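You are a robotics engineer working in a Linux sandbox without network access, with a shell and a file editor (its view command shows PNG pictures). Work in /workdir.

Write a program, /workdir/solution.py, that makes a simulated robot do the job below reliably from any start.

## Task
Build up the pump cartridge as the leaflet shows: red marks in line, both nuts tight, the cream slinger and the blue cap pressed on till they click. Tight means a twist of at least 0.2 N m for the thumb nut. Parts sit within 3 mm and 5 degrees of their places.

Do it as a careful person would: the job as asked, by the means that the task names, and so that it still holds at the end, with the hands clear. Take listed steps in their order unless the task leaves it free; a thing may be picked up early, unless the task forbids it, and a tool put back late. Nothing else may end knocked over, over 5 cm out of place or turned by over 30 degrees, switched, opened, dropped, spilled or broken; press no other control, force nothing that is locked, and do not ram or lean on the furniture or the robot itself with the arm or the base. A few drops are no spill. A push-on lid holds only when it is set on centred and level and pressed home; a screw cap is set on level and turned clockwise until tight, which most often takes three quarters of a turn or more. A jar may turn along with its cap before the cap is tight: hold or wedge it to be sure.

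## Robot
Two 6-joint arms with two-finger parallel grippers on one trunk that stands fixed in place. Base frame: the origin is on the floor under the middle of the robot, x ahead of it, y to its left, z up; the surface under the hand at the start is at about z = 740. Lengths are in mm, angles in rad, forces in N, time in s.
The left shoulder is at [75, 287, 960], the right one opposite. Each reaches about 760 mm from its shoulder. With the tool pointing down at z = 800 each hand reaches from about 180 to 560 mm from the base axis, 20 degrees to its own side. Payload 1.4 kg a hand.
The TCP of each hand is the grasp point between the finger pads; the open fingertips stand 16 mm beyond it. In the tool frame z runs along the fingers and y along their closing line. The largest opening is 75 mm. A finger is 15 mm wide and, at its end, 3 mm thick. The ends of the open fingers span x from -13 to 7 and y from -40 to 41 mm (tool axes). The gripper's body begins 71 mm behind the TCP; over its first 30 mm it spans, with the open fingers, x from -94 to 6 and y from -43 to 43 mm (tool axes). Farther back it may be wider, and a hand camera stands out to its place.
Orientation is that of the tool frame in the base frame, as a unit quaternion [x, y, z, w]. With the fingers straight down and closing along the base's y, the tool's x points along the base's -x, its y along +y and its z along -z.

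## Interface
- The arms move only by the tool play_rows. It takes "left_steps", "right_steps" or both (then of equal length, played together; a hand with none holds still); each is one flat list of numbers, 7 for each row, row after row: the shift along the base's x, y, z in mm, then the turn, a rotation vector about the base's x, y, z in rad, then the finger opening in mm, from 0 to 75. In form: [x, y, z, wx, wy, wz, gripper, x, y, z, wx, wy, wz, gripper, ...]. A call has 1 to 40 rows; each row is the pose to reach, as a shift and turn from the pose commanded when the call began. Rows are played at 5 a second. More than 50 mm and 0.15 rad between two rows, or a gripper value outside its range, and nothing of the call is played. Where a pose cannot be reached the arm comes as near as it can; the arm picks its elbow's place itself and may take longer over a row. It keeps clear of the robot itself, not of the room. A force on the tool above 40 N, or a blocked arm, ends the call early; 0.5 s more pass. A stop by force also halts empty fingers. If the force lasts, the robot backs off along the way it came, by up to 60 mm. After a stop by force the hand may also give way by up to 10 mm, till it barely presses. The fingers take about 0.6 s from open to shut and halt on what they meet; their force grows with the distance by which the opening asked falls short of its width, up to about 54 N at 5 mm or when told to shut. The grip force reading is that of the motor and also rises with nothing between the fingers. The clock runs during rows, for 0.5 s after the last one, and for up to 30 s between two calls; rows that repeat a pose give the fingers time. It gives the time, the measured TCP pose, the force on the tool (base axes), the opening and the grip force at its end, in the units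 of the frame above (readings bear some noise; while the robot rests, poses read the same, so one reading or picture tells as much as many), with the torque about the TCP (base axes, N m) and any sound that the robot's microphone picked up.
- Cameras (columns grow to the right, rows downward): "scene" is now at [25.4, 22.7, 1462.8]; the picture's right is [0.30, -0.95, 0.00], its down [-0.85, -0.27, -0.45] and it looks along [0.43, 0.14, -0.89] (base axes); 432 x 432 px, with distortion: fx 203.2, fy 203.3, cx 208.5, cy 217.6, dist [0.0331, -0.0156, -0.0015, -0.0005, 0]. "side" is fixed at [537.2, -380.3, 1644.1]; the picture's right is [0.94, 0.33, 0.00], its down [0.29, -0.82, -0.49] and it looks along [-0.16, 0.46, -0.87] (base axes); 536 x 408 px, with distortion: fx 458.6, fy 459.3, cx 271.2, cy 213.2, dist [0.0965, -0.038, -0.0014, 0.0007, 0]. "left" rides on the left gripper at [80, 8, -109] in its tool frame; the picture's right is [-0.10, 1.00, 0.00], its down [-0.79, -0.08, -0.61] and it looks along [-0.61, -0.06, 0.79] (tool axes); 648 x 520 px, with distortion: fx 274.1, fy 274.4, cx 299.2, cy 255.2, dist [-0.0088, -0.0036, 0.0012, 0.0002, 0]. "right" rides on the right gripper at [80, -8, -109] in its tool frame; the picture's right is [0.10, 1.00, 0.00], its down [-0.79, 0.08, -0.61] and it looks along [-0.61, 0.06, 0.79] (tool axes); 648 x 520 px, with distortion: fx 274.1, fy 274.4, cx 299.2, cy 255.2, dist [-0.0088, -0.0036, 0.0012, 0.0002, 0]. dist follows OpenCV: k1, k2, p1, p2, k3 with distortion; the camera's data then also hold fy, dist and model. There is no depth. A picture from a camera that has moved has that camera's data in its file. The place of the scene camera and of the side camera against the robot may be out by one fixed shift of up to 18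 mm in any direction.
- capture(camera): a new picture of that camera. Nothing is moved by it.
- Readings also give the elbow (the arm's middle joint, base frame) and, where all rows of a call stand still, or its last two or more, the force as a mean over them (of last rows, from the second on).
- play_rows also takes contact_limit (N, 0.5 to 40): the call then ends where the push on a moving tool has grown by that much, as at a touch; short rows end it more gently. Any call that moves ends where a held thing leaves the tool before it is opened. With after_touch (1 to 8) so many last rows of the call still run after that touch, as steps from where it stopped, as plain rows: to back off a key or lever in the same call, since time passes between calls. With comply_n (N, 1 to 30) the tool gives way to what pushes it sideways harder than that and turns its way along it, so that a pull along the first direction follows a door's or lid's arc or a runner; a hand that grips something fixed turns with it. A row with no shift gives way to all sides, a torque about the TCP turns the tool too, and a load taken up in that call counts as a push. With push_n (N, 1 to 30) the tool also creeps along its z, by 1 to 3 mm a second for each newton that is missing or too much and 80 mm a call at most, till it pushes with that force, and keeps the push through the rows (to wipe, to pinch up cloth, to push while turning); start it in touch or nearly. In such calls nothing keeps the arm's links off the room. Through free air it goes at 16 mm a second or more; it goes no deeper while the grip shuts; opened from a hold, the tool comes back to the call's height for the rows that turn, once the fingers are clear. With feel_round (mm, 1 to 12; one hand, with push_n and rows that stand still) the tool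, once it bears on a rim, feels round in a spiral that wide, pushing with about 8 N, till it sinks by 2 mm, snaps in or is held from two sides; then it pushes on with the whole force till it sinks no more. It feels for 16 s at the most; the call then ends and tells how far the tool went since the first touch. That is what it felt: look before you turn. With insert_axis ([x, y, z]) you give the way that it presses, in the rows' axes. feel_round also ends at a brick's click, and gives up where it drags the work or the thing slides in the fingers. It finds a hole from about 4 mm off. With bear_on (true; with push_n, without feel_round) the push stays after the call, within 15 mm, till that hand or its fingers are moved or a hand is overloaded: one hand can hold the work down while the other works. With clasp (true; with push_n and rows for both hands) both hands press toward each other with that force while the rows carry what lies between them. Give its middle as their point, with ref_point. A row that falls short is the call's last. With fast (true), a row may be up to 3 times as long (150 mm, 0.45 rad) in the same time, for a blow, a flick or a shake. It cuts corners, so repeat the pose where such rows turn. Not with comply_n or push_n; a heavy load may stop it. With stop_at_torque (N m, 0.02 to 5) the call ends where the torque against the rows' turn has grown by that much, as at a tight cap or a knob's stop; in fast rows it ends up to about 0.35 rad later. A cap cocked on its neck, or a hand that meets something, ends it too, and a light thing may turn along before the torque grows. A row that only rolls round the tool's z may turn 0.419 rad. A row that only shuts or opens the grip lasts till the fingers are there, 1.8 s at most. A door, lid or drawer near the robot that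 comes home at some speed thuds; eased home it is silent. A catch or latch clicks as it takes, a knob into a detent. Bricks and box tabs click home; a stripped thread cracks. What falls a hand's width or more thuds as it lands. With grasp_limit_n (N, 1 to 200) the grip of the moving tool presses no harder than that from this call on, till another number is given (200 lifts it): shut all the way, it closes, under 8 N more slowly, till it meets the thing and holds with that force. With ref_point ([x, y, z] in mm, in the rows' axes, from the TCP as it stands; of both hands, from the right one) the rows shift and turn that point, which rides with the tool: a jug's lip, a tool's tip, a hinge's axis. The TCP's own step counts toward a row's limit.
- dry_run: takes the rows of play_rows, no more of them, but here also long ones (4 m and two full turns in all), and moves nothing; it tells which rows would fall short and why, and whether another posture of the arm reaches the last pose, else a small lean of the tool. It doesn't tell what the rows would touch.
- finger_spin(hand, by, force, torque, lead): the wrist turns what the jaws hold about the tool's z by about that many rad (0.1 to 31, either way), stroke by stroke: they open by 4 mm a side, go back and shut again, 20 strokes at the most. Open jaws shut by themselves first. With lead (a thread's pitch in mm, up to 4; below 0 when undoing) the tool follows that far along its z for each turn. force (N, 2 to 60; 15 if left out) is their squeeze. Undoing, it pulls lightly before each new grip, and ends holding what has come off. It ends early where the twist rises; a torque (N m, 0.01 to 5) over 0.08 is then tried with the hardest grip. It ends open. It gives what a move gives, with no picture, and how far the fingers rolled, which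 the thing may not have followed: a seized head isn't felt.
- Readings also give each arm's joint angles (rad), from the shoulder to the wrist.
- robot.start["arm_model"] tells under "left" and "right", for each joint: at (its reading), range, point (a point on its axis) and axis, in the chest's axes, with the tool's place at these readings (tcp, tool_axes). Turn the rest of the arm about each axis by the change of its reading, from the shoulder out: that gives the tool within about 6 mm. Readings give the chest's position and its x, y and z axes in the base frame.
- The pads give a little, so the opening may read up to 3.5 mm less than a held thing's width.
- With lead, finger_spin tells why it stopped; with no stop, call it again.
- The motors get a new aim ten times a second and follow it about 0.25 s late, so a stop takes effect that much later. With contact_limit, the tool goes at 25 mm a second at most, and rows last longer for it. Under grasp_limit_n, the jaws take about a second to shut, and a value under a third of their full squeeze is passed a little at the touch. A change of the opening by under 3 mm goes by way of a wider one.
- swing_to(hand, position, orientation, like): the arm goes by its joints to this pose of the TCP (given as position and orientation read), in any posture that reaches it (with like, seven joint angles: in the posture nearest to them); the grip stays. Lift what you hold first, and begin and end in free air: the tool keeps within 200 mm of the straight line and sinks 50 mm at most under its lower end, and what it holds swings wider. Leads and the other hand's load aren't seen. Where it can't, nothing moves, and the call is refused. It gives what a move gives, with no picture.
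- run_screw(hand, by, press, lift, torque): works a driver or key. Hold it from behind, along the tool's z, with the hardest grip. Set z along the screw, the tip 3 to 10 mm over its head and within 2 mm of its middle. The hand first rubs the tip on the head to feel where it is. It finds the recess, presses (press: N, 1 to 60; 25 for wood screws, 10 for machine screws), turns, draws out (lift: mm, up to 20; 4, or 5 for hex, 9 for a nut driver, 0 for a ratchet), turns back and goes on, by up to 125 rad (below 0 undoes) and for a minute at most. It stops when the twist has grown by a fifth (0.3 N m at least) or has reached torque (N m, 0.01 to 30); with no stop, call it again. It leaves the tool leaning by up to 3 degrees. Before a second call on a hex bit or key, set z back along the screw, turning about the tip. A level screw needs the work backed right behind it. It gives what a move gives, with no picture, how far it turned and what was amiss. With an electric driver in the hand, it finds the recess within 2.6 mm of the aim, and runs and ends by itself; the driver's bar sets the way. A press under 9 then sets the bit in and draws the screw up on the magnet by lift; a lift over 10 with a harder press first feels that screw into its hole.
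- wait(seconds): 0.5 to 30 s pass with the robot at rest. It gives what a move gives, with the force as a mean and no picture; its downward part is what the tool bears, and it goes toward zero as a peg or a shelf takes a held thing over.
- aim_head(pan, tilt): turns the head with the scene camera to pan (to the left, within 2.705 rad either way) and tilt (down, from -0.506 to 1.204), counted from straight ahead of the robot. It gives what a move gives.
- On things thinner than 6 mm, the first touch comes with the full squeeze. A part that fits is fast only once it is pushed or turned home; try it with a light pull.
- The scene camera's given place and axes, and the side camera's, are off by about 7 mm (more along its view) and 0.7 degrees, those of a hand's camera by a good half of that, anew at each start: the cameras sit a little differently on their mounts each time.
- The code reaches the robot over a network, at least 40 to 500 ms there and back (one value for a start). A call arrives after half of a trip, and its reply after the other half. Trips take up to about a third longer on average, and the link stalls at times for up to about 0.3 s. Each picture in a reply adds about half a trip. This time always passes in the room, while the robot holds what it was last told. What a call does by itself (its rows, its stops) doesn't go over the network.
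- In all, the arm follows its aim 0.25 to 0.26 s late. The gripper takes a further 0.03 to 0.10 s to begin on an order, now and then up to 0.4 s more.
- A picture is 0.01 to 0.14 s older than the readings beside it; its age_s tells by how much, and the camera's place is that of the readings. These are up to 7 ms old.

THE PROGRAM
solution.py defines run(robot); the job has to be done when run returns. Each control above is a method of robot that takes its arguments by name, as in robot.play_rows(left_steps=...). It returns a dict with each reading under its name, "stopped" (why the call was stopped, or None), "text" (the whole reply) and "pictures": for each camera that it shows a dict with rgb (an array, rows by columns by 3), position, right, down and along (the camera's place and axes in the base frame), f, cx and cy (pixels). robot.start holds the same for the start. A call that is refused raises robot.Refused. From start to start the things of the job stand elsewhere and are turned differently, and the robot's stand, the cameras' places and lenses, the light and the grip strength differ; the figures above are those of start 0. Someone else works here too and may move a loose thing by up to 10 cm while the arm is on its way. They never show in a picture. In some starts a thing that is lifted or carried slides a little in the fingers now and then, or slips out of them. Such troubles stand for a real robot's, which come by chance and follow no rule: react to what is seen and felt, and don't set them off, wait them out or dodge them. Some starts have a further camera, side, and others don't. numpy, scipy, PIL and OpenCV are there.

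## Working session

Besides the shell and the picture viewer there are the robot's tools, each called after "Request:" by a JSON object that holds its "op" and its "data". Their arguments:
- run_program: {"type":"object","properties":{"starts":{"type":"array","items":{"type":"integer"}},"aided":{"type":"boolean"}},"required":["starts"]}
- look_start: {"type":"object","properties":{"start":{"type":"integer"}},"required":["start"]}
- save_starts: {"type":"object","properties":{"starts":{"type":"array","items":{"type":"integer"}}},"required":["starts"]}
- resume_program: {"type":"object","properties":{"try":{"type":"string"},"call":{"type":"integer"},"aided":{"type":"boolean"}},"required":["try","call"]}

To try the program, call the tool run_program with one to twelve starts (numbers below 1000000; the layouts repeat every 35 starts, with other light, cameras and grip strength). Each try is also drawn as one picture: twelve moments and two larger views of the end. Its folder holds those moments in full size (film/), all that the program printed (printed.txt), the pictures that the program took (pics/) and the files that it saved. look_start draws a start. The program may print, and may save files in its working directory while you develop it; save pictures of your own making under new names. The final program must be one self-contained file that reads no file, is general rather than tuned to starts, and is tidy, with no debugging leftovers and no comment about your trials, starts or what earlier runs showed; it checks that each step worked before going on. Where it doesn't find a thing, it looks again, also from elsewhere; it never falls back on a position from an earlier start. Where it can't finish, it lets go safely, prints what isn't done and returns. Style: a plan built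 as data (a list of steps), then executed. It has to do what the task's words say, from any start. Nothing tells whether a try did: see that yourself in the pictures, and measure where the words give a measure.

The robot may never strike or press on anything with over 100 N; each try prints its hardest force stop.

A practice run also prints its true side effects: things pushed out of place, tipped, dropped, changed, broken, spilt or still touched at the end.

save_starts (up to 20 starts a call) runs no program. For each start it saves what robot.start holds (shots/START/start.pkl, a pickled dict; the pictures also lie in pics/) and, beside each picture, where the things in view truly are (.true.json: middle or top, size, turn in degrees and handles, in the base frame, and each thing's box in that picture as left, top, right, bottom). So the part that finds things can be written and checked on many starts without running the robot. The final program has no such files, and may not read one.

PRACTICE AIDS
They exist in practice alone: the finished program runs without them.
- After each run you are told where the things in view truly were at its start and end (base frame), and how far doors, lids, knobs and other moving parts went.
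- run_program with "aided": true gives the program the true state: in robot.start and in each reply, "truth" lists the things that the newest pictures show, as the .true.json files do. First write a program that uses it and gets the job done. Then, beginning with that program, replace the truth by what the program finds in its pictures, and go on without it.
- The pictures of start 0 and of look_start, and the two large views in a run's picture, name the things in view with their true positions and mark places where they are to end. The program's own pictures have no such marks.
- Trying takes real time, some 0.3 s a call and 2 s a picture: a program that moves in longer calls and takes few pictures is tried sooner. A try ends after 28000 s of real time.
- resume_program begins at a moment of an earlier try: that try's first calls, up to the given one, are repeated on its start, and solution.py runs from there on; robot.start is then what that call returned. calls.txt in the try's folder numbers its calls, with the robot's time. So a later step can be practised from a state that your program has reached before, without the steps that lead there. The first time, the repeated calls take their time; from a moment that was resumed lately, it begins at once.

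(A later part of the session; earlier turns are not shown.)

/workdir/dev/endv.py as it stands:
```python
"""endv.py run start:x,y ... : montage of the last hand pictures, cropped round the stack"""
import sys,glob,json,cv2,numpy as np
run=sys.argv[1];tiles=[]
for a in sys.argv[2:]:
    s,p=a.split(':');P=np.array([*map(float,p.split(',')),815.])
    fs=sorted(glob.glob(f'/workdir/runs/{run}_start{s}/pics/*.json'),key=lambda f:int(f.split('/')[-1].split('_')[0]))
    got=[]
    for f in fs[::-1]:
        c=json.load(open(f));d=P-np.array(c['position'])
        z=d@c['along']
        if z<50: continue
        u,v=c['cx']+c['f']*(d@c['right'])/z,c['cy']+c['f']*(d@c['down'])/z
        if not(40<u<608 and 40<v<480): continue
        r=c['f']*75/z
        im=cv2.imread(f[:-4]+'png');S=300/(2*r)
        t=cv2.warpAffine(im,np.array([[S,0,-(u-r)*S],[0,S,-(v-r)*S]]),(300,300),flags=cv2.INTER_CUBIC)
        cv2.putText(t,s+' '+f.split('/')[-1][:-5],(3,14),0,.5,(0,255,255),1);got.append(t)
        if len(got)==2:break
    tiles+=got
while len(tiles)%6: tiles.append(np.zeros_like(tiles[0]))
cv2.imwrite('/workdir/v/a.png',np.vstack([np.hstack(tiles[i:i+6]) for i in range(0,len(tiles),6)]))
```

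Request:
{"op": "run_program", "data": {"starts": [386,387,388,389,390,391,392,393,394,395,396,397]}}

```text
start 386: the program ran to its end; ended at 2054 s after 728 calls; force stops 0; side effects: none; picture: runs/049_start386/film.png
truly, at the start (base frame, mm): cartridge stand middle [566.0, 100.0, 794.0], turned -79.0 degrees; thick stator ring middle [415.0, 207.0, 751.0], turned -163.0 degrees; middle plate middle [505.0, 481.0, 760.0], turned 80.0 degrees; thin stator ring middle [557.0, 375.0, 763.0], turned 14.0 degrees; end cover middle [617.0, 547.0, 758.0], turned -122.0 degrees; tall rotor middle [545.0, 248.0, 766.0], turned 37.0 degrees; short rotor middle [663.0, 397.0, 762.0], turned -85.0 degrees; long vane middle [381.0, -90.0, 760.0], turned -90.0 degrees; short vane middle [598.0, -8.0, 748.0], turned 108.0 degrees; dowel pin middle [446.0, -90.0, 759.0], turned -90.0 degrees; clamp washer middle [446.0, -200.0, 764.0], turned -90.0 degrees; long vane middle [381.0, -145.0, 760.0], turned -90.0 degrees; short vane middle [449.0, 93.0, 748.0], turned 159.0 degrees; dowel pin middle [446.0, -145.0, 759.0], turned -90.0 degrees; clamp washer middle [446.0, -255.0, 764.0], turned -90.0 degrees; bearing bush middle [311.0, -194.0, 748.0], turned -18.0 degrees
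truly, at the end (base frame, mm): cartridge stand middle [537.0, 114.0, 794.0], turned -67.0 degrees; thick stator ring middle [538.0, 113.0, 785.0], turned -67.0 degrees; middle plate middle [537.0, 114.0, 801.0], turned -67.0 degrees; thin stator ring middle [537.0, 114.0, 814.0], turned -67.0 degrees; end cover middle [538.0, 114.0, 828.0], turned -67.0 degrees; tall rotor middle [537.0, 114.0, 789.0], turned -66.0 degrees; short rotor middle [537.0, 113.0, 828.0], turned -66.0 degrees; long vane middle [543.0, 100.0, 785.0], turned -64.0 degrees; dowel pin middle [542.0, 145.0, 775.0], turned 157.0 degrees; clamp washer middle [552.0, 76.0, 836.0], turned -82.0 degrees; long vane middle [530.0, 128.0, 785.0], turned -67.0 degrees; short vane middle [544.0, 99.0, 814.0], turned 114.0 degrees; clamp washer middle [521.0, 150.0, 836.0], turned -82.0 degrees; bearing bush middle [537.0, 114.0, 833.0], turned 38.0 degrees; exhaust valve middle [558.0, 122.0, 835.0], turned 66.0 degrees; thumb nut middle [521.0, 151.0, 847.0], turned -132.0 degrees
The cartridge is built up.

start 387: the program ran to its end; ended at 1779 s after 661 calls; force stops 0; side effects: none; picture: runs/049_start387/film.png
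truly, at the start (base frame, mm): cartridge stand middle [438.0, 153.0, 794.0], turned 136.0 degrees; thick stator ring middle [596.0, 451.0, 751.0], turned -22.0 degrees; middle plate middle [409.0, 546.0, 760.0], turned -97.0 degrees; thin stator ring middle [297.0, 455.0, 763.0], turned 46.0 degrees; end cover middle [392.0, 411.0, 761.0], turned -97.0 degrees; tall rotor middle [501.0, 286.0, 766.0], turned -96.0 degrees; short rotor middle [385.0, 290.0, 762.0], turned 123.0 degrees; long vane middle [331.0, -40.0, 760.0], turned -90.0 degrees; short vane middle [289.0, 63.0, 748.0], turned 74.0 degrees; dowel pin middle [396.0, -40.0, 759.0], turned -90.0 degrees; clamp washer middle [396.0, -150.0, 764.0], turned -90.0 degrees; long vane middle [331.0, -95.0, 760.0], turned -90.0 degrees; short vane middle [369.0, -265.0, 748.0], turned 19.0 degrees; dowel pin middle [396.0, -95.0, 759.0], turned -90.0 degrees; clamp washer middle [396.0, -205.0, 764.0], turned -90.0 degrees; bearing bush middle [275.0, -283.0, 748.0], turned -170.0 degrees
truly, at the end (base frame, mm): cartridge stand middle [438.0, 153.0, 794.0], turned 136.0 degrees; thick stator ring middle [438.0, 152.0, 785.0], turned 136.0 degrees; middle plate middle [437.0, 152.0, 801.0], turned 136.0 degrees; thin stator ring middle [437.0, 153.0, 814.0], turned 136.0 degrees; end cover middle [437.0, 153.0, 828.0], turned 135.0 degrees; tall rotor middle [438.0, 152.0, 789.0], turned 136.0 degrees; short rotor middle [438.0, 153.0, 828.0], turned 135.0 degrees; long vane middle [427.0, 164.0, 785.0], turned -45.0 degrees; short vane middle [428.0, 163.0, 814.0], turned 135.0 degrees; clamp washer middle [408.0, 181.0, 836.0], turned -141.0 degrees; short vane middle [449.0, 141.0, 814.0], turned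 135.0 degrees; clamp washer middle [467.0, 125.0, 836.0], turned -20.0 degrees; bearing bush middle [437.0, 153.0, 833.0], turned 158.0 degrees; exhaust valve middle [422.0, 137.0, 835.0], turned 33.0 degrees; thumb nut middle [409.0, 181.0, 847.0], turned 69.0 degrees; thumb nut middle [467.0, 124.0, 847.0], turned 121.0 degrees
trying again: stopped in row 2 (left hand): the held thing left the tool; the commanded pose is now the measured one
trying again: the thumb nut is not where it was
The cartridge is built up.

start 388: the program ran to its end; ended at 2124 s after 752 calls; force stops 0; side effects: none; picture: runs/049_start388/film.png
truly, at the start (base frame, mm): cartridge stand middle [561.0, 158.0, 794.0], turned -72.0 degrees; thick stator ring middle [328.0, 357.0, 763.0], turned -173.0 degrees; middle plate middle [637.0, 591.0, 754.0], turned 111.0 degrees; thin stator ring middle [410.0, 207.0, 748.0], turned 134.0 degrees; end cover middle [342.0, 523.0, 761.0], turned -178.0 degrees; tall rotor middle [686.0, 453.0, 766.0], turned -153.0 degrees; short rotor middle [371.0, 606.0, 777.0], turned -179.0 degrees; long vane middle [381.0, -40.0, 760.0], turned -90.0 degrees; dowel pin middle [446.0, -40.0, 759.0], turned -90.0 degrees; clamp washer middle [446.0, -150.0, 764.0], turned -90.0 degrees; long vane middle [381.0, -95.0, 760.0], turned -90.0 degrees; short vane middle [338.0, 74.0, 748.0], turned 178.0 degrees; dowel pin middle [446.0, -95.0, 759.0], turned -90.0 degrees; clamp washer middle [446.0, -205.0, 764.0], turned -90.0 degrees; bearing bush middle [347.0, 113.0, 748.0], turned -149.0 degrees; exhaust valve middle [344.0, 23.0, 750.0], turned 174.0 degrees
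truly, at the end (base frame, mm): cartridge stand middle [543.0, 190.0, 794.0], turned -73.0 degrees; thick stator ring middle [544.0, 190.0, 785.0], turned -73.0 degrees; middle plate middle [544.0, 190.0, 801.0], turned -72.0 degrees; thin stator ring middle [544.0, 190.0, 814.0], turned -73.0 degrees; end cover middle [543.0, 190.0, 828.0], turned -73.0 degrees; tall rotor middle [543.0, 190.0, 789.0], turned 107.0 degrees; short rotor middle [543.0, 190.0, 828.0], turned 105.0 degrees; clamp washer middle [556.0, 151.0, 836.0], turned -110.0 degrees; clamp washer middle [532.0, 228.0, 836.0], turned -132.0 degrees; bearing bush middle [543.0, 190.0, 833.0], turned 82.0 degrees; exhaust valve middle [564.0, 196.0, 835.0], turned -123.0 degrees; thumb nut middle [555.0, 151.0, 847.0], turned -28.0 degrees; thumb nut middle [532.0, 229.0, 847.0], turned 81.0 degrees; gas ballast cap middle [522.0, 184.0, 838.0], turned 81.0 degrees; oil slinger middle [544.0, 190.0, 850.0], turned -180.0 degrees; small parts board middle [486.0, -125.0, 751.0], turned -90.0 degrees
trying again: stopped in row 5 (left hand): the held thing left the tool; the commanded pose is now the measured one
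The cartridge is built up.

start 389: the program ran to its end; ended at 2540 s after 949 calls; force stops 1, the hardest at 40 N; side effects: none; picture: runs/049_start389/film.png
truly, at the start (base frame, mm): cartridge stand middle [603.0, 111.0, 794.0], turned 69.0 degrees; thick stator ring middle [416.0, 378.0, 766.0], turned 92.0 degrees; middle plate middle [726.0, 581.0, 755.0], turned -179.0 degrees; thin stator ring middle [564.0, 603.0, 762.0], turned 93.0 degrees; end cover middle [426.0, 508.0, 761.0], turned -1.0 degrees; tall rotor middle [686.0, 378.0, 764.0], turned -146.0 degrees; short rotor middle [555.0, 478.0, 777.0], turned 108.0 degrees; long vane middle [431.0, -40.0, 760.0], turned -90.0 degrees; short vane middle [478.0, 195.0, 748.0], turned -126.0 degrees; dowel pin middle [496.0, -40.0, 759.0], turned -90.0 degrees; clamp washer middle [496.0, -150.0, 764.0], turned -90.0 degrees; long vane middle [431.0, -95.0, 760.0], turned -90.0 degrees; short vane middle [444.0, -339.0, 748.0], turned 79.0 degrees; dowel pin middle [496.0, -95.0, 759.0], turned -90.0 degrees; clamp washer middle [496.0, -205.0, 764.0], turned -90.0 degrees; bearing bush middle [675.0, 245.0, 748.0], turned -106.0 degrees
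truly, at the end (base frame, mm): cartridge stand middle [474.0, 206.0, 794.0], turned 36.0 degrees; thick stator ring middle [475.0, 206.0, 785.0], turned 37.0 degrees; middle plate middle [475.0, 206.0, 801.0], turned -143.0 degrees; thin stator ring middle [474.0, 206.0, 814.0], turned 36.0 degrees; end cover middle [475.0, 206.0, 828.0], turned 36.0 degrees; tall rotor middle [474.0, 206.0, 789.0], turned 36.0 degrees; short rotor middle [474.0, 207.0, 828.0], turned 36.0 degrees; short vane middle [486.0, 215.0, 814.0], turned 36.0 degrees; clamp washer middle [442.0, 182.0, 836.0], turned -128.0 degrees; bearing bush middle [474.0, 206.0, 833.0], turned -35.0 degrees; exhaust valve middle [462.0, 223.0, 835.0], turned 143.0 degrees; thumb nut middle [507.0, 230.0, 847.0], turned 34.0 degrees; thumb nut middle [442.0, 182.0, 847.0], turned -88.0 degrees; gas ballast cap middle [488.0, 189.0, 838.0], turned 140.0 degrees; oil slinger middle [474.0, 206.0, 850.0], turned 77.0 degrees; small parts board middle [536.0, -125.0, 751.0], turned -90.0 degrees
trying again: stopped in row 10 (left hand): the held thing left the tool; the commanded pose is now the measured one
trying again: stopped in row 2 (left hand): the force on the tool passed its limit at 40 N (the readings are from after the stop); the commanded pose is now the measured one
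trying again: the short vane is not where it was
trying again: the fingers, 0.0 mm apart, missed the short vane
trying again: stopped in row 6 (right hand): the held thing left the tool; the commanded pose is now the measured one
trying again: the right arm cannot go straight there
The cartridge is built up.

start 390: the program ran to its end; ended at 1670 s after 624 calls; force stops 0; side effects: none; picture: runs/049_start390/film.png
truly, at the start (base frame, mm): cartridge stand middle [524.0, 233.0, 794.0], turned 178.0 degrees; thick stator ring middle [364.0, 132.0, 751.0], turned 27.0 degrees; middle plate middle [514.0, 560.0, 760.0], turned 96.0 degrees; thin stator ring middle [379.0, 549.0, 763.0], turned 39.0 degrees; end cover middle [499.0, 394.0, 761.0], turned -88.0 degrees; tall rotor middle [621.0, 97.0, 766.0], turned -82.0 degrees; short rotor middle [598.0, 586.0, 777.0], turned 84.0 degrees; long vane middle [381.0, -40.0, 760.0], turned -90.0 degrees; short vane middle [440.0, -294.0, 748.0], turned 69.0 degrees; dowel pin middle [446.0, -40.0, 759.0], turned -90.0 degrees; clamp washer middle [446.0, -150.0, 764.0], turned -90.0 degrees; long vane middle [381.0, -95.0, 760.0], turned -90.0 degrees; short vane middle [320.0, -106.0, 748.0], turned -3.0 degrees; dowel pin middle [446.0, -95.0, 759.0], turned -90.0 degrees; clamp washer middle [446.0, -205.0, 764.0], turned -90.0 degrees; bearing bush middle [445.0, 42.0, 748.0], turned -110.0 degrees
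truly, at the end (base frame, mm): cartridge stand middle [524.0, 233.0, 794.0], turned 178.0 degrees; thick stator ring middle [524.0, 234.0, 785.0], turned 178.0 degrees; middle plate middle [524.0, 234.0, 801.0], turned -1.0 degrees; thin stator ring middle [524.0, 234.0, 814.0], turned 178.0 degrees; end cover middle [524.0, 232.0, 828.0], turned 179.0 degrees; tall rotor middle [524.0, 233.0, 789.0], turned 178.0 degrees; short rotor middle [524.0, 233.0, 828.0], turned -1.0 degrees; long vane middle [540.0, 233.0, 785.0], turned -1.0 degrees; short vane middle [508.0, 233.0, 814.0], turned 178.0 degrees; clamp washer middle [484.0, 234.0, 836.0], turned -49.0 degrees; long vane middle [507.0, 233.0, 785.0], turned -1.0 degrees; short vane middle [539.0, 232.0, 814.0], turned -2.0 degrees; clamp washer middle [565.0, 231.0, 836.0], turned -77.0 degrees; bearing bush middle [524.0, 233.0, 833.0], turned -4.0 degrees; exhaust valve middle [523.0, 211.0, 835.0], turned -72.0 degrees; thumb nut middle [565.0, 232.0, 847.0], turned -132.0 degrees
The cartridge is built up.

start 391: the program ran to its end; ended at 1933 s after 663 calls; force stops 0; side effects: none; picture: runs/049_start391/film.png
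truly, at the start (base frame, mm): cartridge stand middle [496.0, 224.0, 794.0], turned -7.0 degrees; thick stator ring middle [392.0, 455.0, 766.0], turned -87.0 degrees; middle plate middle [399.0, 560.0, 760.0], turned 177.0 degrees; thin stator ring middle [338.0, 314.0, 748.0], turned -138.0 degrees; end cover middle [593.0, 399.0, 760.0], turned -145.0 degrees; tall rotor middle [472.0, 678.0, 764.0], turned 56.0 degrees; short rotor middle [582.0, 537.0, 777.0], turned -40.0 degrees; long vane middle [381.0, 10.0, 760.0], turned -90.0 degrees; short vane middle [542.0, 95.0, 748.0], turned -87.0 degrees; dowel pin middle [446.0, 10.0, 759.0], turned -90.0 degrees; clamp washer middle [446.0, -100.0, 764.0], turned -90.0 degrees; long vane middle [381.0, -45.0, 760.0], turned -90.0 degrees; short vane middle [538.0, -283.0, 748.0], turned -23.0 degrees; dowel pin middle [446.0, -45.0, 759.0], turned -90.0 degrees; clamp washer middle [446.0, -155.0, 764.0], turned -90.0 degrees; bearing bush middle [489.0, -312.0, 748.0], turned 129.0 degrees
truly, at the end (base frame, mm): cartridge stand middle [496.0, 224.0, 794.0], turned -8.0 degrees; thick stator ring middle [496.0, 224.0, 785.0], turned -7.0 degrees; middle plate middle [497.0, 224.0, 801.0], turned 173.0 degrees; thin stator ring middle [497.0, 224.0, 814.0], turned -7.0 degrees; end cover middle [496.0, 224.0, 828.0], turned -8.0 degrees; tall rotor middle [496.0, 224.0, 789.0], turned -7.0 degrees; short rotor middle [496.0, 224.0, 828.0], turned -7.0 degrees; clamp washer middle [537.0, 219.0, 836.0], turned 167.0 degrees; clamp washer middle [457.0, 230.0, 836.0], turned -12.0 degrees; bearing bush middle [496.0, 224.0, 833.0], turned 173.0 degrees; exhaust valve middle [499.0, 246.0, 835.0], turned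 126.0 degrees; thumb nut middle [456.0, 229.0, 847.0], turned 161.0 degrees; thumb nut middle [537.0, 219.0, 847.0], turned -18.0 degrees; gas ballast cap middle [494.0, 203.0, 838.0], turned -146.0 degrees; oil slinger middle [496.0, 224.0, 848.0], turned 103.0 degrees; small parts board middle [486.0, -75.0, 751.0], turned -90.0 degrees
The cartridge is built up.

start 392: the program ran to its end; ended at 2217 s after 754 calls; force stops 0; side effects: none; picture: runs/049_start392/film.png
truly, at the start (base frame, mm): cartridge stand middle [631.0, 74.0, 794.0], turned 80.0 degrees; thick stator ring middle [403.0, 140.0, 751.0], turned -24.0 degrees; middle plate middle [691.0, 437.0, 754.0], turned 9.0 degrees; thin stator ring middle [356.0, 554.0, 757.0], turned 40.0 degrees; end cover middle [418.0, 298.0, 761.0], turned -82.0 degrees; tall rotor middle [635.0, 209.0, 766.0], turned -176.0 degrees; short rotor middle [595.0, 428.0, 777.0], turned 92.0 degrees; long vane middle [431.0, -90.0, 760.0], turned -90.0 degrees; short vane middle [453.0, -379.0, 748.0], turned -125.0 degrees; dowel pin middle [496.0, -90.0, 759.0], turned -90.0 degrees; clamp washer middle [496.0, -200.0, 764.0], turned -90.0 degrees; long vane middle [431.0, -145.0, 760.0], turned -90.0 degrees; short vane middle [504.0, -358.0, 748.0], turned 0.0 degrees; dowel pin middle [496.0, -145.0, 759.0], turned -90.0 degrees; clamp washer middle [496.0, -255.0, 764.0], turned -90.0 degrees; bearing bush middle [595.0, -356.0, 748.0], turned 175.0 degrees
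truly, at the end (base frame, mm): cartridge stand middle [376.0, 83.0, 794.0], turned 109.0 degrees; thick stator ring middle [375.0, 84.0, 785.0], turned 109.0 degrees; middle plate middle [377.0, 83.0, 801.0], turned -71.0 degrees; thin stator ring middle [376.0, 83.0, 814.0], turned 109.0 degrees; end cover middle [376.0, 84.0, 828.0], turned 109.0 degrees; tall rotor middle [375.0, 83.0, 789.0], turned 109.0 degrees; short rotor middle [376.0, 83.0, 828.0], turned 110.0 degrees; clamp washer middle [362.0, 121.0, 836.0], turned 143.0 degrees; short vane middle [382.0, 67.0, 814.0], turned 110.0 degrees; clamp washer middle [388.0, 45.0, 836.0], turned 13.0 degrees; bearing bush middle [376.0, 83.0, 833.0], turned -149.0 degrees; exhaust valve middle [355.0, 76.0, 835.0], turned -109.0 degrees; thumb nut middle [362.0, 121.0, 847.0], turned 110.0 degrees; thumb nut middle [389.0, 45.0, 847.0], turned -163.0 degrees; gas ballast cap middle [396.0, 91.0, 838.0], turned -17.0 degrees; oil slinger middle [376.0, 83.0, 848.0], turned -13.0 degrees
trying again: the washer does not go home
trying again: the washer does not go home
The cartridge is built up.

start 393: the program ran to its end; ended at 2186 s after 747 calls; force stops 0; side effects: none; picture: runs/049_start393/film.png
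truly, at the start (base frame, mm): cartridge stand middle [478.0, 135.0, 794.0], turned -112.0 degrees; thick stator ring middle [362.0, 346.0, 766.0], turned 14.0 degrees; middle plate middle [352.0, 513.0, 760.0], turned 15.0 degrees; thin stator ring middle [253.0, 615.0, 757.0], turned 105.0 degrees; end cover middle [483.0, 358.0, 761.0], turned 4.0 degrees; tall rotor middle [274.0, 158.0, 766.0], turned -154.0 degrees; short rotor middle [204.0, 354.0, 769.0], turned 135.0 degrees; long vane middle [280.0, -37.0, 760.0], turned -86.0 degrees; short vane middle [354.0, -342.0, 748.0], turned -145.0 degrees; dowel pin middle [345.0, -32.0, 759.0], turned -86.0 degrees; clamp washer middle [352.0, -142.0, 764.0], turned -86.0 degrees; long vane middle [284.0, -91.0, 760.0], turned -86.0 degrees; short vane middle [254.0, -258.0, 748.0], turned 139.0 degrees; dowel pin middle [349.0, -87.0, 759.0], turned -86.0 degrees; clamp washer middle [356.0, -197.0, 764.0], turned -86.0 degrees; bearing bush middle [207.0, -152.0, 748.0], turned 83.0 degrees
truly, at the end (base frame, mm): cartridge stand middle [478.0, 135.0, 794.0], turned -112.0 degrees; thick stator ring middle [479.0, 136.0, 785.0], turned -112.0 degrees; middle plate middle [478.0, 136.0, 801.0], turned -112.0 degrees; thin stator ring middle [479.0, 136.0, 814.0], turned -112.0 degrees; end cover middle [479.0, 135.0, 828.0], turned -112.0 degrees; tall rotor middle [479.0, 136.0, 789.0], turned -112.0 degrees; short rotor middle [479.0, 135.0, 828.0], turned -111.0 degrees; long vane middle [473.0, 120.0, 785.0], turned 69.0 degrees; short vane middle [473.0, 120.0, 814.0], turned -111.0 degrees; clamp washer middle [463.0, 98.0, 836.0], turned -53.0 degrees; long vane middle [484.0, 149.0, 785.0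], turned -112.0 degrees; short vane middle [485.0, 150.0, 814.0], turned 68.0 degrees; clamp washer middle [494.0, 172.0, 836.0], turned -121.0 degrees; bearing bush middle [479.0, 135.0, 833.0], turned -45.0 degrees; exhaust valve middle [499.0, 127.0, 835.0], turned -11.0 degrees; thumb nut middle [494.0, 173.0, 847.0], turned -85.0 degrees
trying again: the left arm cannot go straight there
The cartridge is built up.

start 394: the program ran to its end; ended at 2032 s after 840 calls; force stops 0; side effects: none; picture: runs/049_start394/film.png
truly, at the start (base frame, mm): cartridge stand middle [524.0, 35.0, 794.0], turned 15.0 degrees; thick stator ring middle [275.0, 302.0, 766.0], turned 163.0 degrees; middle plate middle [326.0, 552.0, 755.0], turned 44.0 degrees; thin stator ring middle [296.0, 444.0, 763.0], turned -4.0 degrees; end cover middle [571.0, 491.0, 755.0], turned 92.0 degrees; tall rotor middle [671.0, 376.0, 766.0], turned 6.0 degrees; short rotor middle [468.0, 460.0, 777.0], turned -113.0 degrees; long vane middle [331.0, -90.0, 760.0], turned -90.0 degrees; short vane middle [428.0, 145.0, 748.0], turned -101.0 degrees; dowel pin middle [396.0, -90.0, 759.0], turned -90.0 degrees; clamp washer middle [396.0, -200.0, 764.0], turned -90.0 degrees; long vane middle [331.0, -145.0, 760.0], turned -90.0 degrees; short vane middle [237.0, 12.0, 748.0], turned 110.0 degrees; dowel pin middle [396.0, -145.0, 759.0], turned -90.0 degrees; clamp washer middle [396.0, -255.0, 764.0], turned -90.0 degrees; bearing bush middle [625.0, -174.0, 748.0], turned 106.0 degrees
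truly, at the end (base frame, mm): cartridge stand middle [474.0, 184.0, 794.0], turned -106.0 degrees; thick stator ring middle [276.0, 304.0, 766.0], turned 164.0 degrees; middle plate middle [324.0, 555.0, 755.0], turned 42.0 degrees; thin stator ring middle [295.0, 447.0, 763.0], turned -3.0 degrees; end cover middle [572.0, 493.0, 754.0], turned 90.0 degrees; tall rotor middle [671.0, 376.0, 766.0], turned 6.0 degrees; short rotor middle [467.0, 465.0, 777.0], turned -113.0 degrees; long vane middle [331.0, -90.0, 760.0], turned -90.0 degrees; short vane middle [567.0, 229.0, 742.0], turned -63.0 degrees; dowel pin middle [483.0, 153.0, 775.0], turned 178.0 degrees; clamp washer middle [396.0, -200.0, 764.0], turned -90.0 degrees; long vane middle [331.0, -145.0, 760.0], turned -90.0 degrees; short vane middle [237.0, 12.0, 748.0], turned 110.0 degrees; clamp washer middle [396.0, -255.0, 764.0], turned -90.0 degrees; bearing bush middle [625.0, -174.0, 748.0], turned 106.0 degrees; exhaust valve middle [717.0, -213.0, 750.0], turned -165.0 degrees
trying again: stopped in row 12 (left hand): the held thing left the tool; the commanded pose is now the measured one
trying again: stopped in row 6 (left hand): the held thing left the tool; the commanded pose is now the measured one
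trying again: no dowel pin is to be seen
trying again: no dowel pin is to be seen
trying again: no dowel pin is to be seen
trying again: no dowel pin is to be seen
trying again: no dowel pin is to be seen
trying again: no dowel pin is to be seen
trying again: no dowel pin is to be seen
Stopped: no dowel pin is to be seen. Not done: dowel pin, thick stator ring, tall rotor, long vane, long vane, middle plate, thin stator ring, short rotor, short vane, short vane, end cover, washer, washer, thumb nut, thumb nut, bearing bush, slinger, blue cap, red valve

start 395: the program ran to its end; ended at 1943 s after 697 calls; force stops 0; side effects: none; picture: runs/049_start395/film.png
truly, at the start (base frame, mm): cartridge stand middle [526.0, 184.0, 794.0], turned -84.0 degrees; thick stator ring middle [305.0, 539.0, 759.0], turned -81.0 degrees; middle plate middle [379.0, 256.0, 745.0], turned 140.0 degrees; thin stator ring middle [434.0, 613.0, 763.0], turned 117.0 degrees; end cover middle [423.0, 469.0, 761.0], turned -177.0 degrees; tall rotor middle [643.0, 222.0, 766.0], turned -137.0 degrees; short rotor middle [668.0, 533.0, 755.0], turned -155.0 degrees; long vane middle [381.0, -40.0, 760.0], turned -90.0 degrees; short vane middle [559.0, 40.0, 748.0], turned -118.0 degrees; dowel pin middle [446.0, -40.0, 759.0], turned -90.0 degrees; clamp washer middle [446.0, -150.0, 764.0], turned -90.0 degrees; long vane middle [381.0, -95.0, 760.0], turned -90.0 degrees; short vane middle [580.0, -295.0, 748.0], turned -74.0 degrees; dowel pin middle [446.0, -95.0, 759.0], turned -90.0 degrees; clamp washer middle [446.0, -205.0, 764.0], turned -90.0 degrees; bearing bush middle [502.0, 38.0, 748.0], turned 89.0 degrees
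truly, at the end (base frame, mm): cartridge stand middle [489.0, 197.0, 794.0], turned -78.0 degrees; thick stator ring middle [490.0, 197.0, 785.0], turned -78.0 degrees; middle plate middle [489.0, 196.0, 801.0], turned 101.0 degrees; thin stator ring middle [489.0, 197.0, 814.0], turned -78.0 degrees; end cover middle [489.0, 198.0, 828.0], turned -79.0 degrees; tall rotor middle [489.0, 197.0, 789.0], turned -77.0 degrees; short rotor middle [489.0, 197.0, 828.0], turned -77.0 degrees; clamp washer middle [498.0, 157.0, 836.0], turned -122.0 degrees; clamp washer middle [481.0, 237.0, 836.0], turned -108.0 degrees; bearing bush middle [489.0, 197.0, 833.0], turned -46.0 degrees; exhaust valve middle [511.0, 201.0, 835.0], turned 112.0 degrees; thumb nut middle [481.0, 237.0, 847.0], turned 113.0 degrees; thumb nut middle [497.0, 157.0, 847.0], turned 111.0 degrees; gas ballast cap middle [468.0, 193.0, 838.0], turned 98.0 degrees; oil slinger middle [489.0, 197.0, 848.0], turned 14.0 degrees; small parts board middle [486.0, -125.0, 751.0], turned -90.0 degrees
trying again: the bearing bush is not where it was
The cartridge is built up.

start 396: the program ran to its end; ended at 1694 s after 664 calls; force stops 0; side effects: none; picture: runs/049_start396/film.png
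truly, at the start (base frame, mm): cartridge stand middle [558.0, 165.0, 794.0], turned 171.0 degrees; thick stator ring middle [370.0, 303.0, 751.0], turned 172.0 degrees; middle plate middle [394.0, 613.0, 760.0], turned -86.0 degrees; thin stator ring middle [347.0, 464.0, 763.0], turned -128.0 degrees; end cover middle [510.0, 535.0, 761.0], turned 94.0 degrees; tall rotor middle [566.0, 296.0, 766.0], turned 7.0 degrees; short rotor middle [612.0, 502.0, 777.0], turned 141.0 degrees; long vane middle [381.0, 10.0, 760.0], turned -90.0 degrees; short vane middle [434.0, 107.0, 748.0], turned 34.0 degrees; dowel pin middle [446.0, 10.0, 759.0], turned -90.0 degrees; clamp washer middle [446.0, -100.0, 764.0], turned -90.0 degrees; long vane middle [381.0, -45.0, 760.0], turned -90.0 degrees; short vane middle [608.0, 77.0, 748.0], turned -114.0 degrees; dowel pin middle [446.0, -45.0, 759.0], turned -90.0 degrees; clamp washer middle [446.0, -155.0, 764.0], turned -90.0 degrees; bearing bush middle [644.0, 61.0, 748.0], turned 85.0 degrees
truly, at the end (base frame, mm): cartridge stand middle [518.0, 186.0, 794.0], turned 169.0 degrees; thick stator ring middle [519.0, 186.0, 785.0], turned 169.0 degrees; middle plate middle [518.0, 186.0, 801.0], turned 170.0 degrees; thin stator ring middle [519.0, 186.0, 814.0], turned 169.0 degrees; end cover middle [519.0, 185.0, 828.0], turned 169.0 degrees; tall rotor middle [519.0, 185.0, 789.0], turned -11.0 degrees; short rotor middle [519.0, 185.0, 828.0], turned 169.0 degrees; long vane middle [535.0, 182.0, 785.0], turned -11.0 degrees; short vane middle [502.0, 188.0, 814.0], turned -11.0 degrees; clamp washer middle [478.0, 194.0, 836.0], turned 152.0 degrees; short vane middle [534.0, 182.0, 814.0], turned -11.0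 degrees; clamp washer middle [558.0, 178.0, 836.0], turned -57.0 degrees; bearing bush middle [519.0, 185.0, 833.0], turned 166.0 degrees; exhaust valve middle [515.0, 164.0, 835.0], turned -46.0 degrees; thumb nut middle [558.0, 178.0, 847.0], turned -91.0 degrees; thumb nut middle [478.0, 193.0, 847.0], turned 92.0 degrees
trying again: stopped in row 8 (left hand): the held thing left the tool; the commanded pose is now the measured one
trying again: stopped in row 2 (left hand): the held thing left the tool; the commanded pose is now the measured one
The cartridge is built up.

start 397: the program ran to its end; ended at 1973 s after 699 calls; force stops 0; side effects: none; picture: runs/049_start397/film.png
truly, at the start (base frame, mm): cartridge stand middle [498.0, 96.0, 794.0], turned -16.0 degrees; thick stator ring middle [351.0, 348.0, 766.0], turned 41.0 degrees; middle plate middle [406.0, 528.0, 760.0], turned -22.0 degrees; thin stator ring middle [279.0, 570.0, 758.0], turned -58.0 degrees; end cover middle [589.0, 439.0, 754.0], turned -84.0 degrees; tall rotor middle [580.0, 556.0, 764.0], turned 34.0 degrees; short rotor middle [491.0, 423.0, 777.0], turned 19.0 degrees; long vane middle [346.0, -82.0, 760.0], turned -93.0 degrees; short vane middle [401.0, -10.0, 748.0], turned -113.0 degrees; dowel pin middle [411.0, -85.0, 759.0], turned -93.0 degrees; clamp washer middle [407.0, -195.0, 764.0], turned -93.0 degrees; long vane middle [344.0, -137.0, 760.0], turned -93.0 degrees; short vane middle [290.0, 115.0, 748.0], turned -135.0 degrees; dowel pin middle [409.0, -140.0, 759.0], turned -93.0 degrees; clamp washer middle [404.0, -250.0, 764.0], turned -93.0 degrees; bearing bush middle [264.0, -275.0, 748.0], turned 119.0 degrees
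truly, at the end (base frame, mm): cartridge stand middle [457.0, 112.0, 794.0], turned -17.0 degrees; thick stator ring middle [457.0, 112.0, 785.0], turned -17.0 degrees; middle plate middle [457.0, 112.0, 801.0], turned -17.0 degrees; thin stator ring middle [456.0, 111.0, 814.0], turned -17.0 degrees; end cover middle [457.0, 112.0, 828.0], turned -17.0 degrees; tall rotor middle [457.0, 111.0, 789.0], turned -17.0 degrees; short rotor middle [457.0, 112.0, 828.0], turned 163.0 degrees; long vane middle [473.0, 107.0, 785.0], turned -15.0 degrees; short vane middle [442.0, 116.0, 814.0], turned 163.0 degrees; clamp washer middle [495.0, 100.0, 836.0], turned -20.0 degrees; long vane middle [441.0, 116.0, 785.0], turned -17.0 degrees; short vane middle [471.0, 107.0, 814.0], turned 163.0 degrees; clamp washer middle [417.0, 123.0, 836.0], turned -45.0 degrees; bearing bush middle [457.0, 112.0, 833.0], turned -138.0 degrees; exhaust valve middle [463.0, 133.0, 835.0], turned -109.0 degrees; thumb nut middle [418.0, 124.0, 847.0], turned -140.0 degrees
trying again: something is in the way of the short vane
trying again: the slinger is not where it was
The cartridge is built up.
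```

```bash
cd /workdir; grep -n "clicks" src/*.py; grep -n "def listen" -A8 src/e_world.py; sed -n '/def line_up/,/def is_tight/p' src/m_job.py; grep -n "SLINGER =" -A3 src/c_parts.py; grep -i -h "click" runs/04[03]*/log.txt | cut -c1-200 | head -12
```

```text
src/e_world.py:166:        self.lost, self.misses, self.clicks = [], [], 0
src/e_world.py:195:                self.clicks = max(self.clicks + line.count("snap") - line.count("pop"), 0)
src/m_job.py:305:        T, clicks = arm.T, self.world.clicks
src/m_job.py:307:            if self.world.clicks <= clicks:
src/m_job.py:336:        tool, clicks = self.line_up(arm, step, grip), self.world.clicks
src/m_job.py:341:            if step.finish == "click" and self.world.clicks == clicks:
src/m_job.py:344:            if self.world.clicks <= clicks:
src/m_job.py:472:            if self.world.clicks < len(parts):
src/m_job.py:474:        if self.world.clicks < len(parts):
191:    def listen(self, reply):
192-        """Count the parts that are heard to snap in, less those that pop out again."""
193-        for line in reply["text"].splitlines():
194-            if line.startswith("heard"):
195-                self.clicks = max(self.clicks + line.count("snap") - line.count("pop"), 0)
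196-
197-    @property
198-    def stand(self):
199-        return self.things[0]
    def line_up(self, arm, step, grip):
        """Hold the part just over its first rim and look from two sides. Gives the tool's pose for each height."""
        world, part, other = self.world, arm.held, self.world.other(arm)
        part.reframe(inv(grip.G @ part.local))

        def tool(height):
            return raised(self.seat(step), height) @ inv(part.local)

        other.make_room(world.stand.centre)
        arm.travel(arm.inverse(tool(CLEAR_HEIGHT - self.seat(step)[2, 3])))
        world.stand.loosen(scatter((1, 1, 0), (0, 0, 1)))
        picture = arm.look()
        if not any([sighted(world, picture, thing) for thing in self.stack(step)[:2]]):
            world.lose(world.stand)
            raise Trouble("the stand is not where it was")
        sight_held(arm, picture)
        arm.settle(arm.straight(tool(step.rims[0] + 7)))
        points = np.r_[ring(part.T[:3, 3], min(part.kind.size[0], 80)), ring(part.centre, 4)]
        side = other.look_at(points, 30, taken=[arm.camera.T[:3, 3]], shun=[arm.inverse(tool(step.drop))])
        may_have_slid(part, 0.5, 1.5)
        for picture in (side, arm.look()):
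            for thing in (*self.stack(step), part):
                sighted(world, picture, thing)
        return tool

    def offset(self, part, step):
        """Where a part is, counted from its seat."""
        return part.T[:3, 3] - self.seat(step)[:3, 3]

    def tap(self, arm, step, tool, rim, aim, miss):
        """Set the part on a rim and push it on lightly. Gives where it landed and where it got to.

        The landing is made by the shoulder alone: the other joints stick, so it is known where the part comes down.
        """
        q = arm.inverse(shifted(tool(rim), aim - miss))
        dip = SHOULDER / -arm.chain.jacobian(q)[2, 1]
        arm.play([*arm.straight(shifted(tool(rim + 4), aim), pace=8), *(q - 3.5 * dip + SHAKE),
                  *(q + SHOULDER * FRICTION + np.outer((0, 1.5, 2.5), dip))])
        landed = self.offset(arm.held, step)
        if landed[2] > rim + 3 and arm.force[2] > 10:
            arm.bias = np.zeros(6)
            raise Trouble(f"something is in the way of the {step.kind.name}")
        deeper = shifted(tool(max(rim - 6, step.drop)), landed * (1, 1, 0) - miss) @ arm.held.local
        wiggle = (0, 0.04, 0.04, -0.04, -0.04, 0) if miss.any() and step.kind.alike < ROUND else (0,)
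        arm.push = np.r_[-1.5 * miss.any() * Z, 0, 0, 0]
        arm.shake(arm.inverse(deeper @ turn(Z, wiggle) @ inv(arm.held.local)))
        arm.push = np.zeros(6)
        return landed, self.offset(arm.held, step)

    def start_thread(self, arm):
        """Turn the held nut a little while bearing on it, till it stays on its stud against a light pull.

        After a move that ends early the nut may be on its thread as well, so it is left there.
        """
        def arc(angle):
            tools = arm.held.T @ turn(Z, np.linspace(0, angle, 5)) @ inv(arm.held.local)
            low, high = (arm.inverse(raised(tools, height)) for height in (-2, 9))
            return low[np.minimum.accumulate(np.minimum(arm.room(low), arm.room(high))) > 0]

        forth, back = arc(-0.5), arc(0.5)
        self.world.other(arm).give_way(np.array([arm.q, *back, *forth]))
        with suppress(Stopped):
            for _ in range(3):
                arm.push = np.r_[-3 * Z, 0, 0, 0]
                arm.shake([arm.q, *back, *back[::-1], *forth])
                T, arm.push = arm.T, np.zeros(6)
                arm.shake(arm.straight(raised(T, 9), pace=5))
                caught = arm.T[2, 3] - T[2, 3] < 4.5
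                arm.shake([arm.inverse(T)])
                if caught:
                    return
            raise Trouble("the thumb nut's thread does not catch")

    def feel_in(self, arm, step, tool, rim, middle):
        """Tap the part on a rim, each time where the way in is likeliest, till it goes in. Gives where it did."""
        odds, miss = (1 + (AROUND ** 2).sum(1) / 2) ** -2.5, np.zeros(3)
        caught = np.exp(-cdist(AROUND, AROUND, "sqeuclidean"))
        for _ in range(10):
            aim = middle + AROUND[(caught @ odds).argmax()]
            landed, there = self.tap(arm, step, tool, rim, aim, miss)
            if there[2] < rim - (1.6 if step.finish == "screw" else 2.7):
                return there * (1, 1, 0)
            miss += 0.5 * (landed - aim) * (1, 1, 0)
            for tried, share in ((landed, 0.85), (there, 0.5)):
                odds = odds * (1 - share * np.exp(-((middle + AROUND - tried)[:, :2] ** 2).sum(1) / 0.7))
        raise Trouble(f"the {step.kind.name} does not go in")

    def lower(self, arm, step, tool):
        middle = step.aside * self.world.stand.T[:3, 1]
        for rim in step.rims:
            middle = (self.feel_in(arm, step, tool, rim, middle) - middle) / 2
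        if step.finish:
            return
        for further in (0, 3, 6):
            if self.offset(arm.held, step)[2] > step.drop + 1 + further / 4:
                arm.shake(arm.straight(shifted(tool((step.drop or -2) - further), middle), pace=6))
        if self.offset(arm.held, step)[2] > step.drop + 3:
            raise Trouble(f"the {step.kind.name} does not go home")

    def bear_down(self, arm, forces):
        """Push straight down, harder and harder till there is a click, then ease off."""
        T, clicks = arm.T, self.world.clicks
        for force in forces:
            if self.world.clicks <= clicks:
                arm.push = np.r_[-force * Z, 0, 0, 0]
                arm.shake([arm.inverse(raised(T, arm.T[2, 3] - T[2, 3]))])
        arm.push = np.outer(np.linspace(0.9, 0.1, 10), arm.push)
        arm.play([arm.goal] * 10)
        arm.push = np.zeros(6)

    def rise(self, arm):
        """Draw the empty hand straight up off the stack."""
        T = arm.T
        arm.goal, arm.push = arm.q, np.zeros(6)
        ends = raised(T, np.linspace(max(CLEAR_HEIGHT + 15 - T[2, 3], 30), 10, 6))
        arm.line(ends[np.argmax(arm.room(arm.inverse(ends)) > 0)], pace=10)

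    def release(self, arm, step):
        """Let go of the part, opening as wide as there is room."""
        world, part = self.world, arm.held
        height = self.offset(part, step)[2] if step.finish == "screw" else 0
        openings = np.minimum(arm.width + np.array([5, 9, 14]), WIDEST)
        way_up = raised(arm.T, np.array([0, 10, 25]))
        gaps = [hand_gap(way_up, wide, wide, world.obstacles(), 2.5).min() for wide in openings]
        let_go(arm, openings[np.argmax(gaps + openings / 20)], world.stand)
        doubt = scatter((0.6, 0.6, 0.3), (0.3, 0.3, 1.5))
        part.reset(inv(world.stand.T) @ raised(self.seat(step), height), doubt, world.stand)
        part.fitted, self.placed[step] = True, part
        self.rise(arm)

    def place(self, step):
        arm, grip = self.fetch(step)
        tool, clicks = self.line_up(arm, step, grip), self.world.clicks
        try:
            self.lower(arm, step, tool)
            if step.finish == "screw":
                self.start_thread(arm)
            if step.finish == "click" and self.world.clicks == clicks:
                self.bear_down(arm, (6, 11, 16, 22) if arm.T[2, 2] < -0.7 else (6,))
        except Trouble:
            if self.world.clicks <= clicks:
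                raise
        self.release(arm, step)

    # ------------------------------------------------ finishing and checking

    def press(self, part, height, forces):
        """Push a part that stands so high over its seat home with the shut fingertips."""
        world = self.world
        grip, arm = cheapest((placing(arm, fingertip_poses(part), part, part.T, 4, height + 35), arm)
                             for arm in world.arms)
        world.other(arm).make_room(part.centre)
        arm.settle(arm.way_to(arm.inverse(raised(part.T @ grip.G, height + 35))), 0)
        sighted(world, arm.look(), world.stand)
        arm.settle(arm.straight(raised(part.T @ grip.G, height + 6)))
        arm.shake(arm.straight(raised(part.T @ grip.G, -1), pace=4))
        self.bear_down(arm, forces)
        self.rise(arm)

    def is_tight(self, arm, arc):
124:SLINGER = Kind("slinger", CREAM, Shape(Solid(circle(23.6), 0, 11.8, sockets=[circle(13)], soft=0.25)),
125-               ROUND, mass=0.005, pinches=[pinch(Y, 24, 7), pinch(Y, 24, 9, cost=0.3), pinch(Y, 24, 3, cost=0.3),
126-                                            pinch(Y, 24, 12.5, cost=1.5)])
127-CAP = Kind("blue cap", BLUE, Shape(Solid(circle(6), 0, 8.8), Solid(circle(13.8), 8.8, 24.6, soft=0.25)),
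```

```bash
cd /workdir; for s in 409 410 411; do grep -n -i "slinger\|click" runs/043_start$s/log.txt | grep -v "   see " | cut -c1-230 | tail -12; echo; done; python dev/endv.py 049 386:537,114 387:438,153 388:543,190 389:474,206 390:524,233 391:496,224 392:376,83 393:478,135 394:474,184 395:489,197 396:518,186 397:457,112
```

```text
52:  81 identify [362.5  37.5 749. ] slinger 0.75 tilt 0 proof 42 [0.1s]
679: 633 Fitter.choose_grip slinger at [361.  38. 740.] cost 0.03 left w=24.0 lean=0 [6.0s]
714: 657 ==== checkpoint 18 slinger real 2415s cpu 259s

33:  51 identify [232.5  10.  762. ] slinger 0.59 tilt 91 proof 0 [1.3s]
41:  57 identify [235.   5. 749.] slinger 0.47 tilt 90 proof 61 [1.0s]
641: 599 Fitter.choose_grip slinger at [236.   7. 752.] cost 4.61 left w=24.0 lean=13 [6.8s]
689: 635 ==== checkpoint 18 slinger real 2150s cpu 207s

38:  57 identify [ 225.  -307.5  749. ] slinger 0.75 tilt 0 proof 42 [0.1s]
660: 597 Fitter.choose_grip slinger at [ 224. -308.  740.] cost 0.16 right w=24.0 lean=0 [5.8s]
693: 621 ==== checkpoint 18 slinger real 2185s cpu 220s
```

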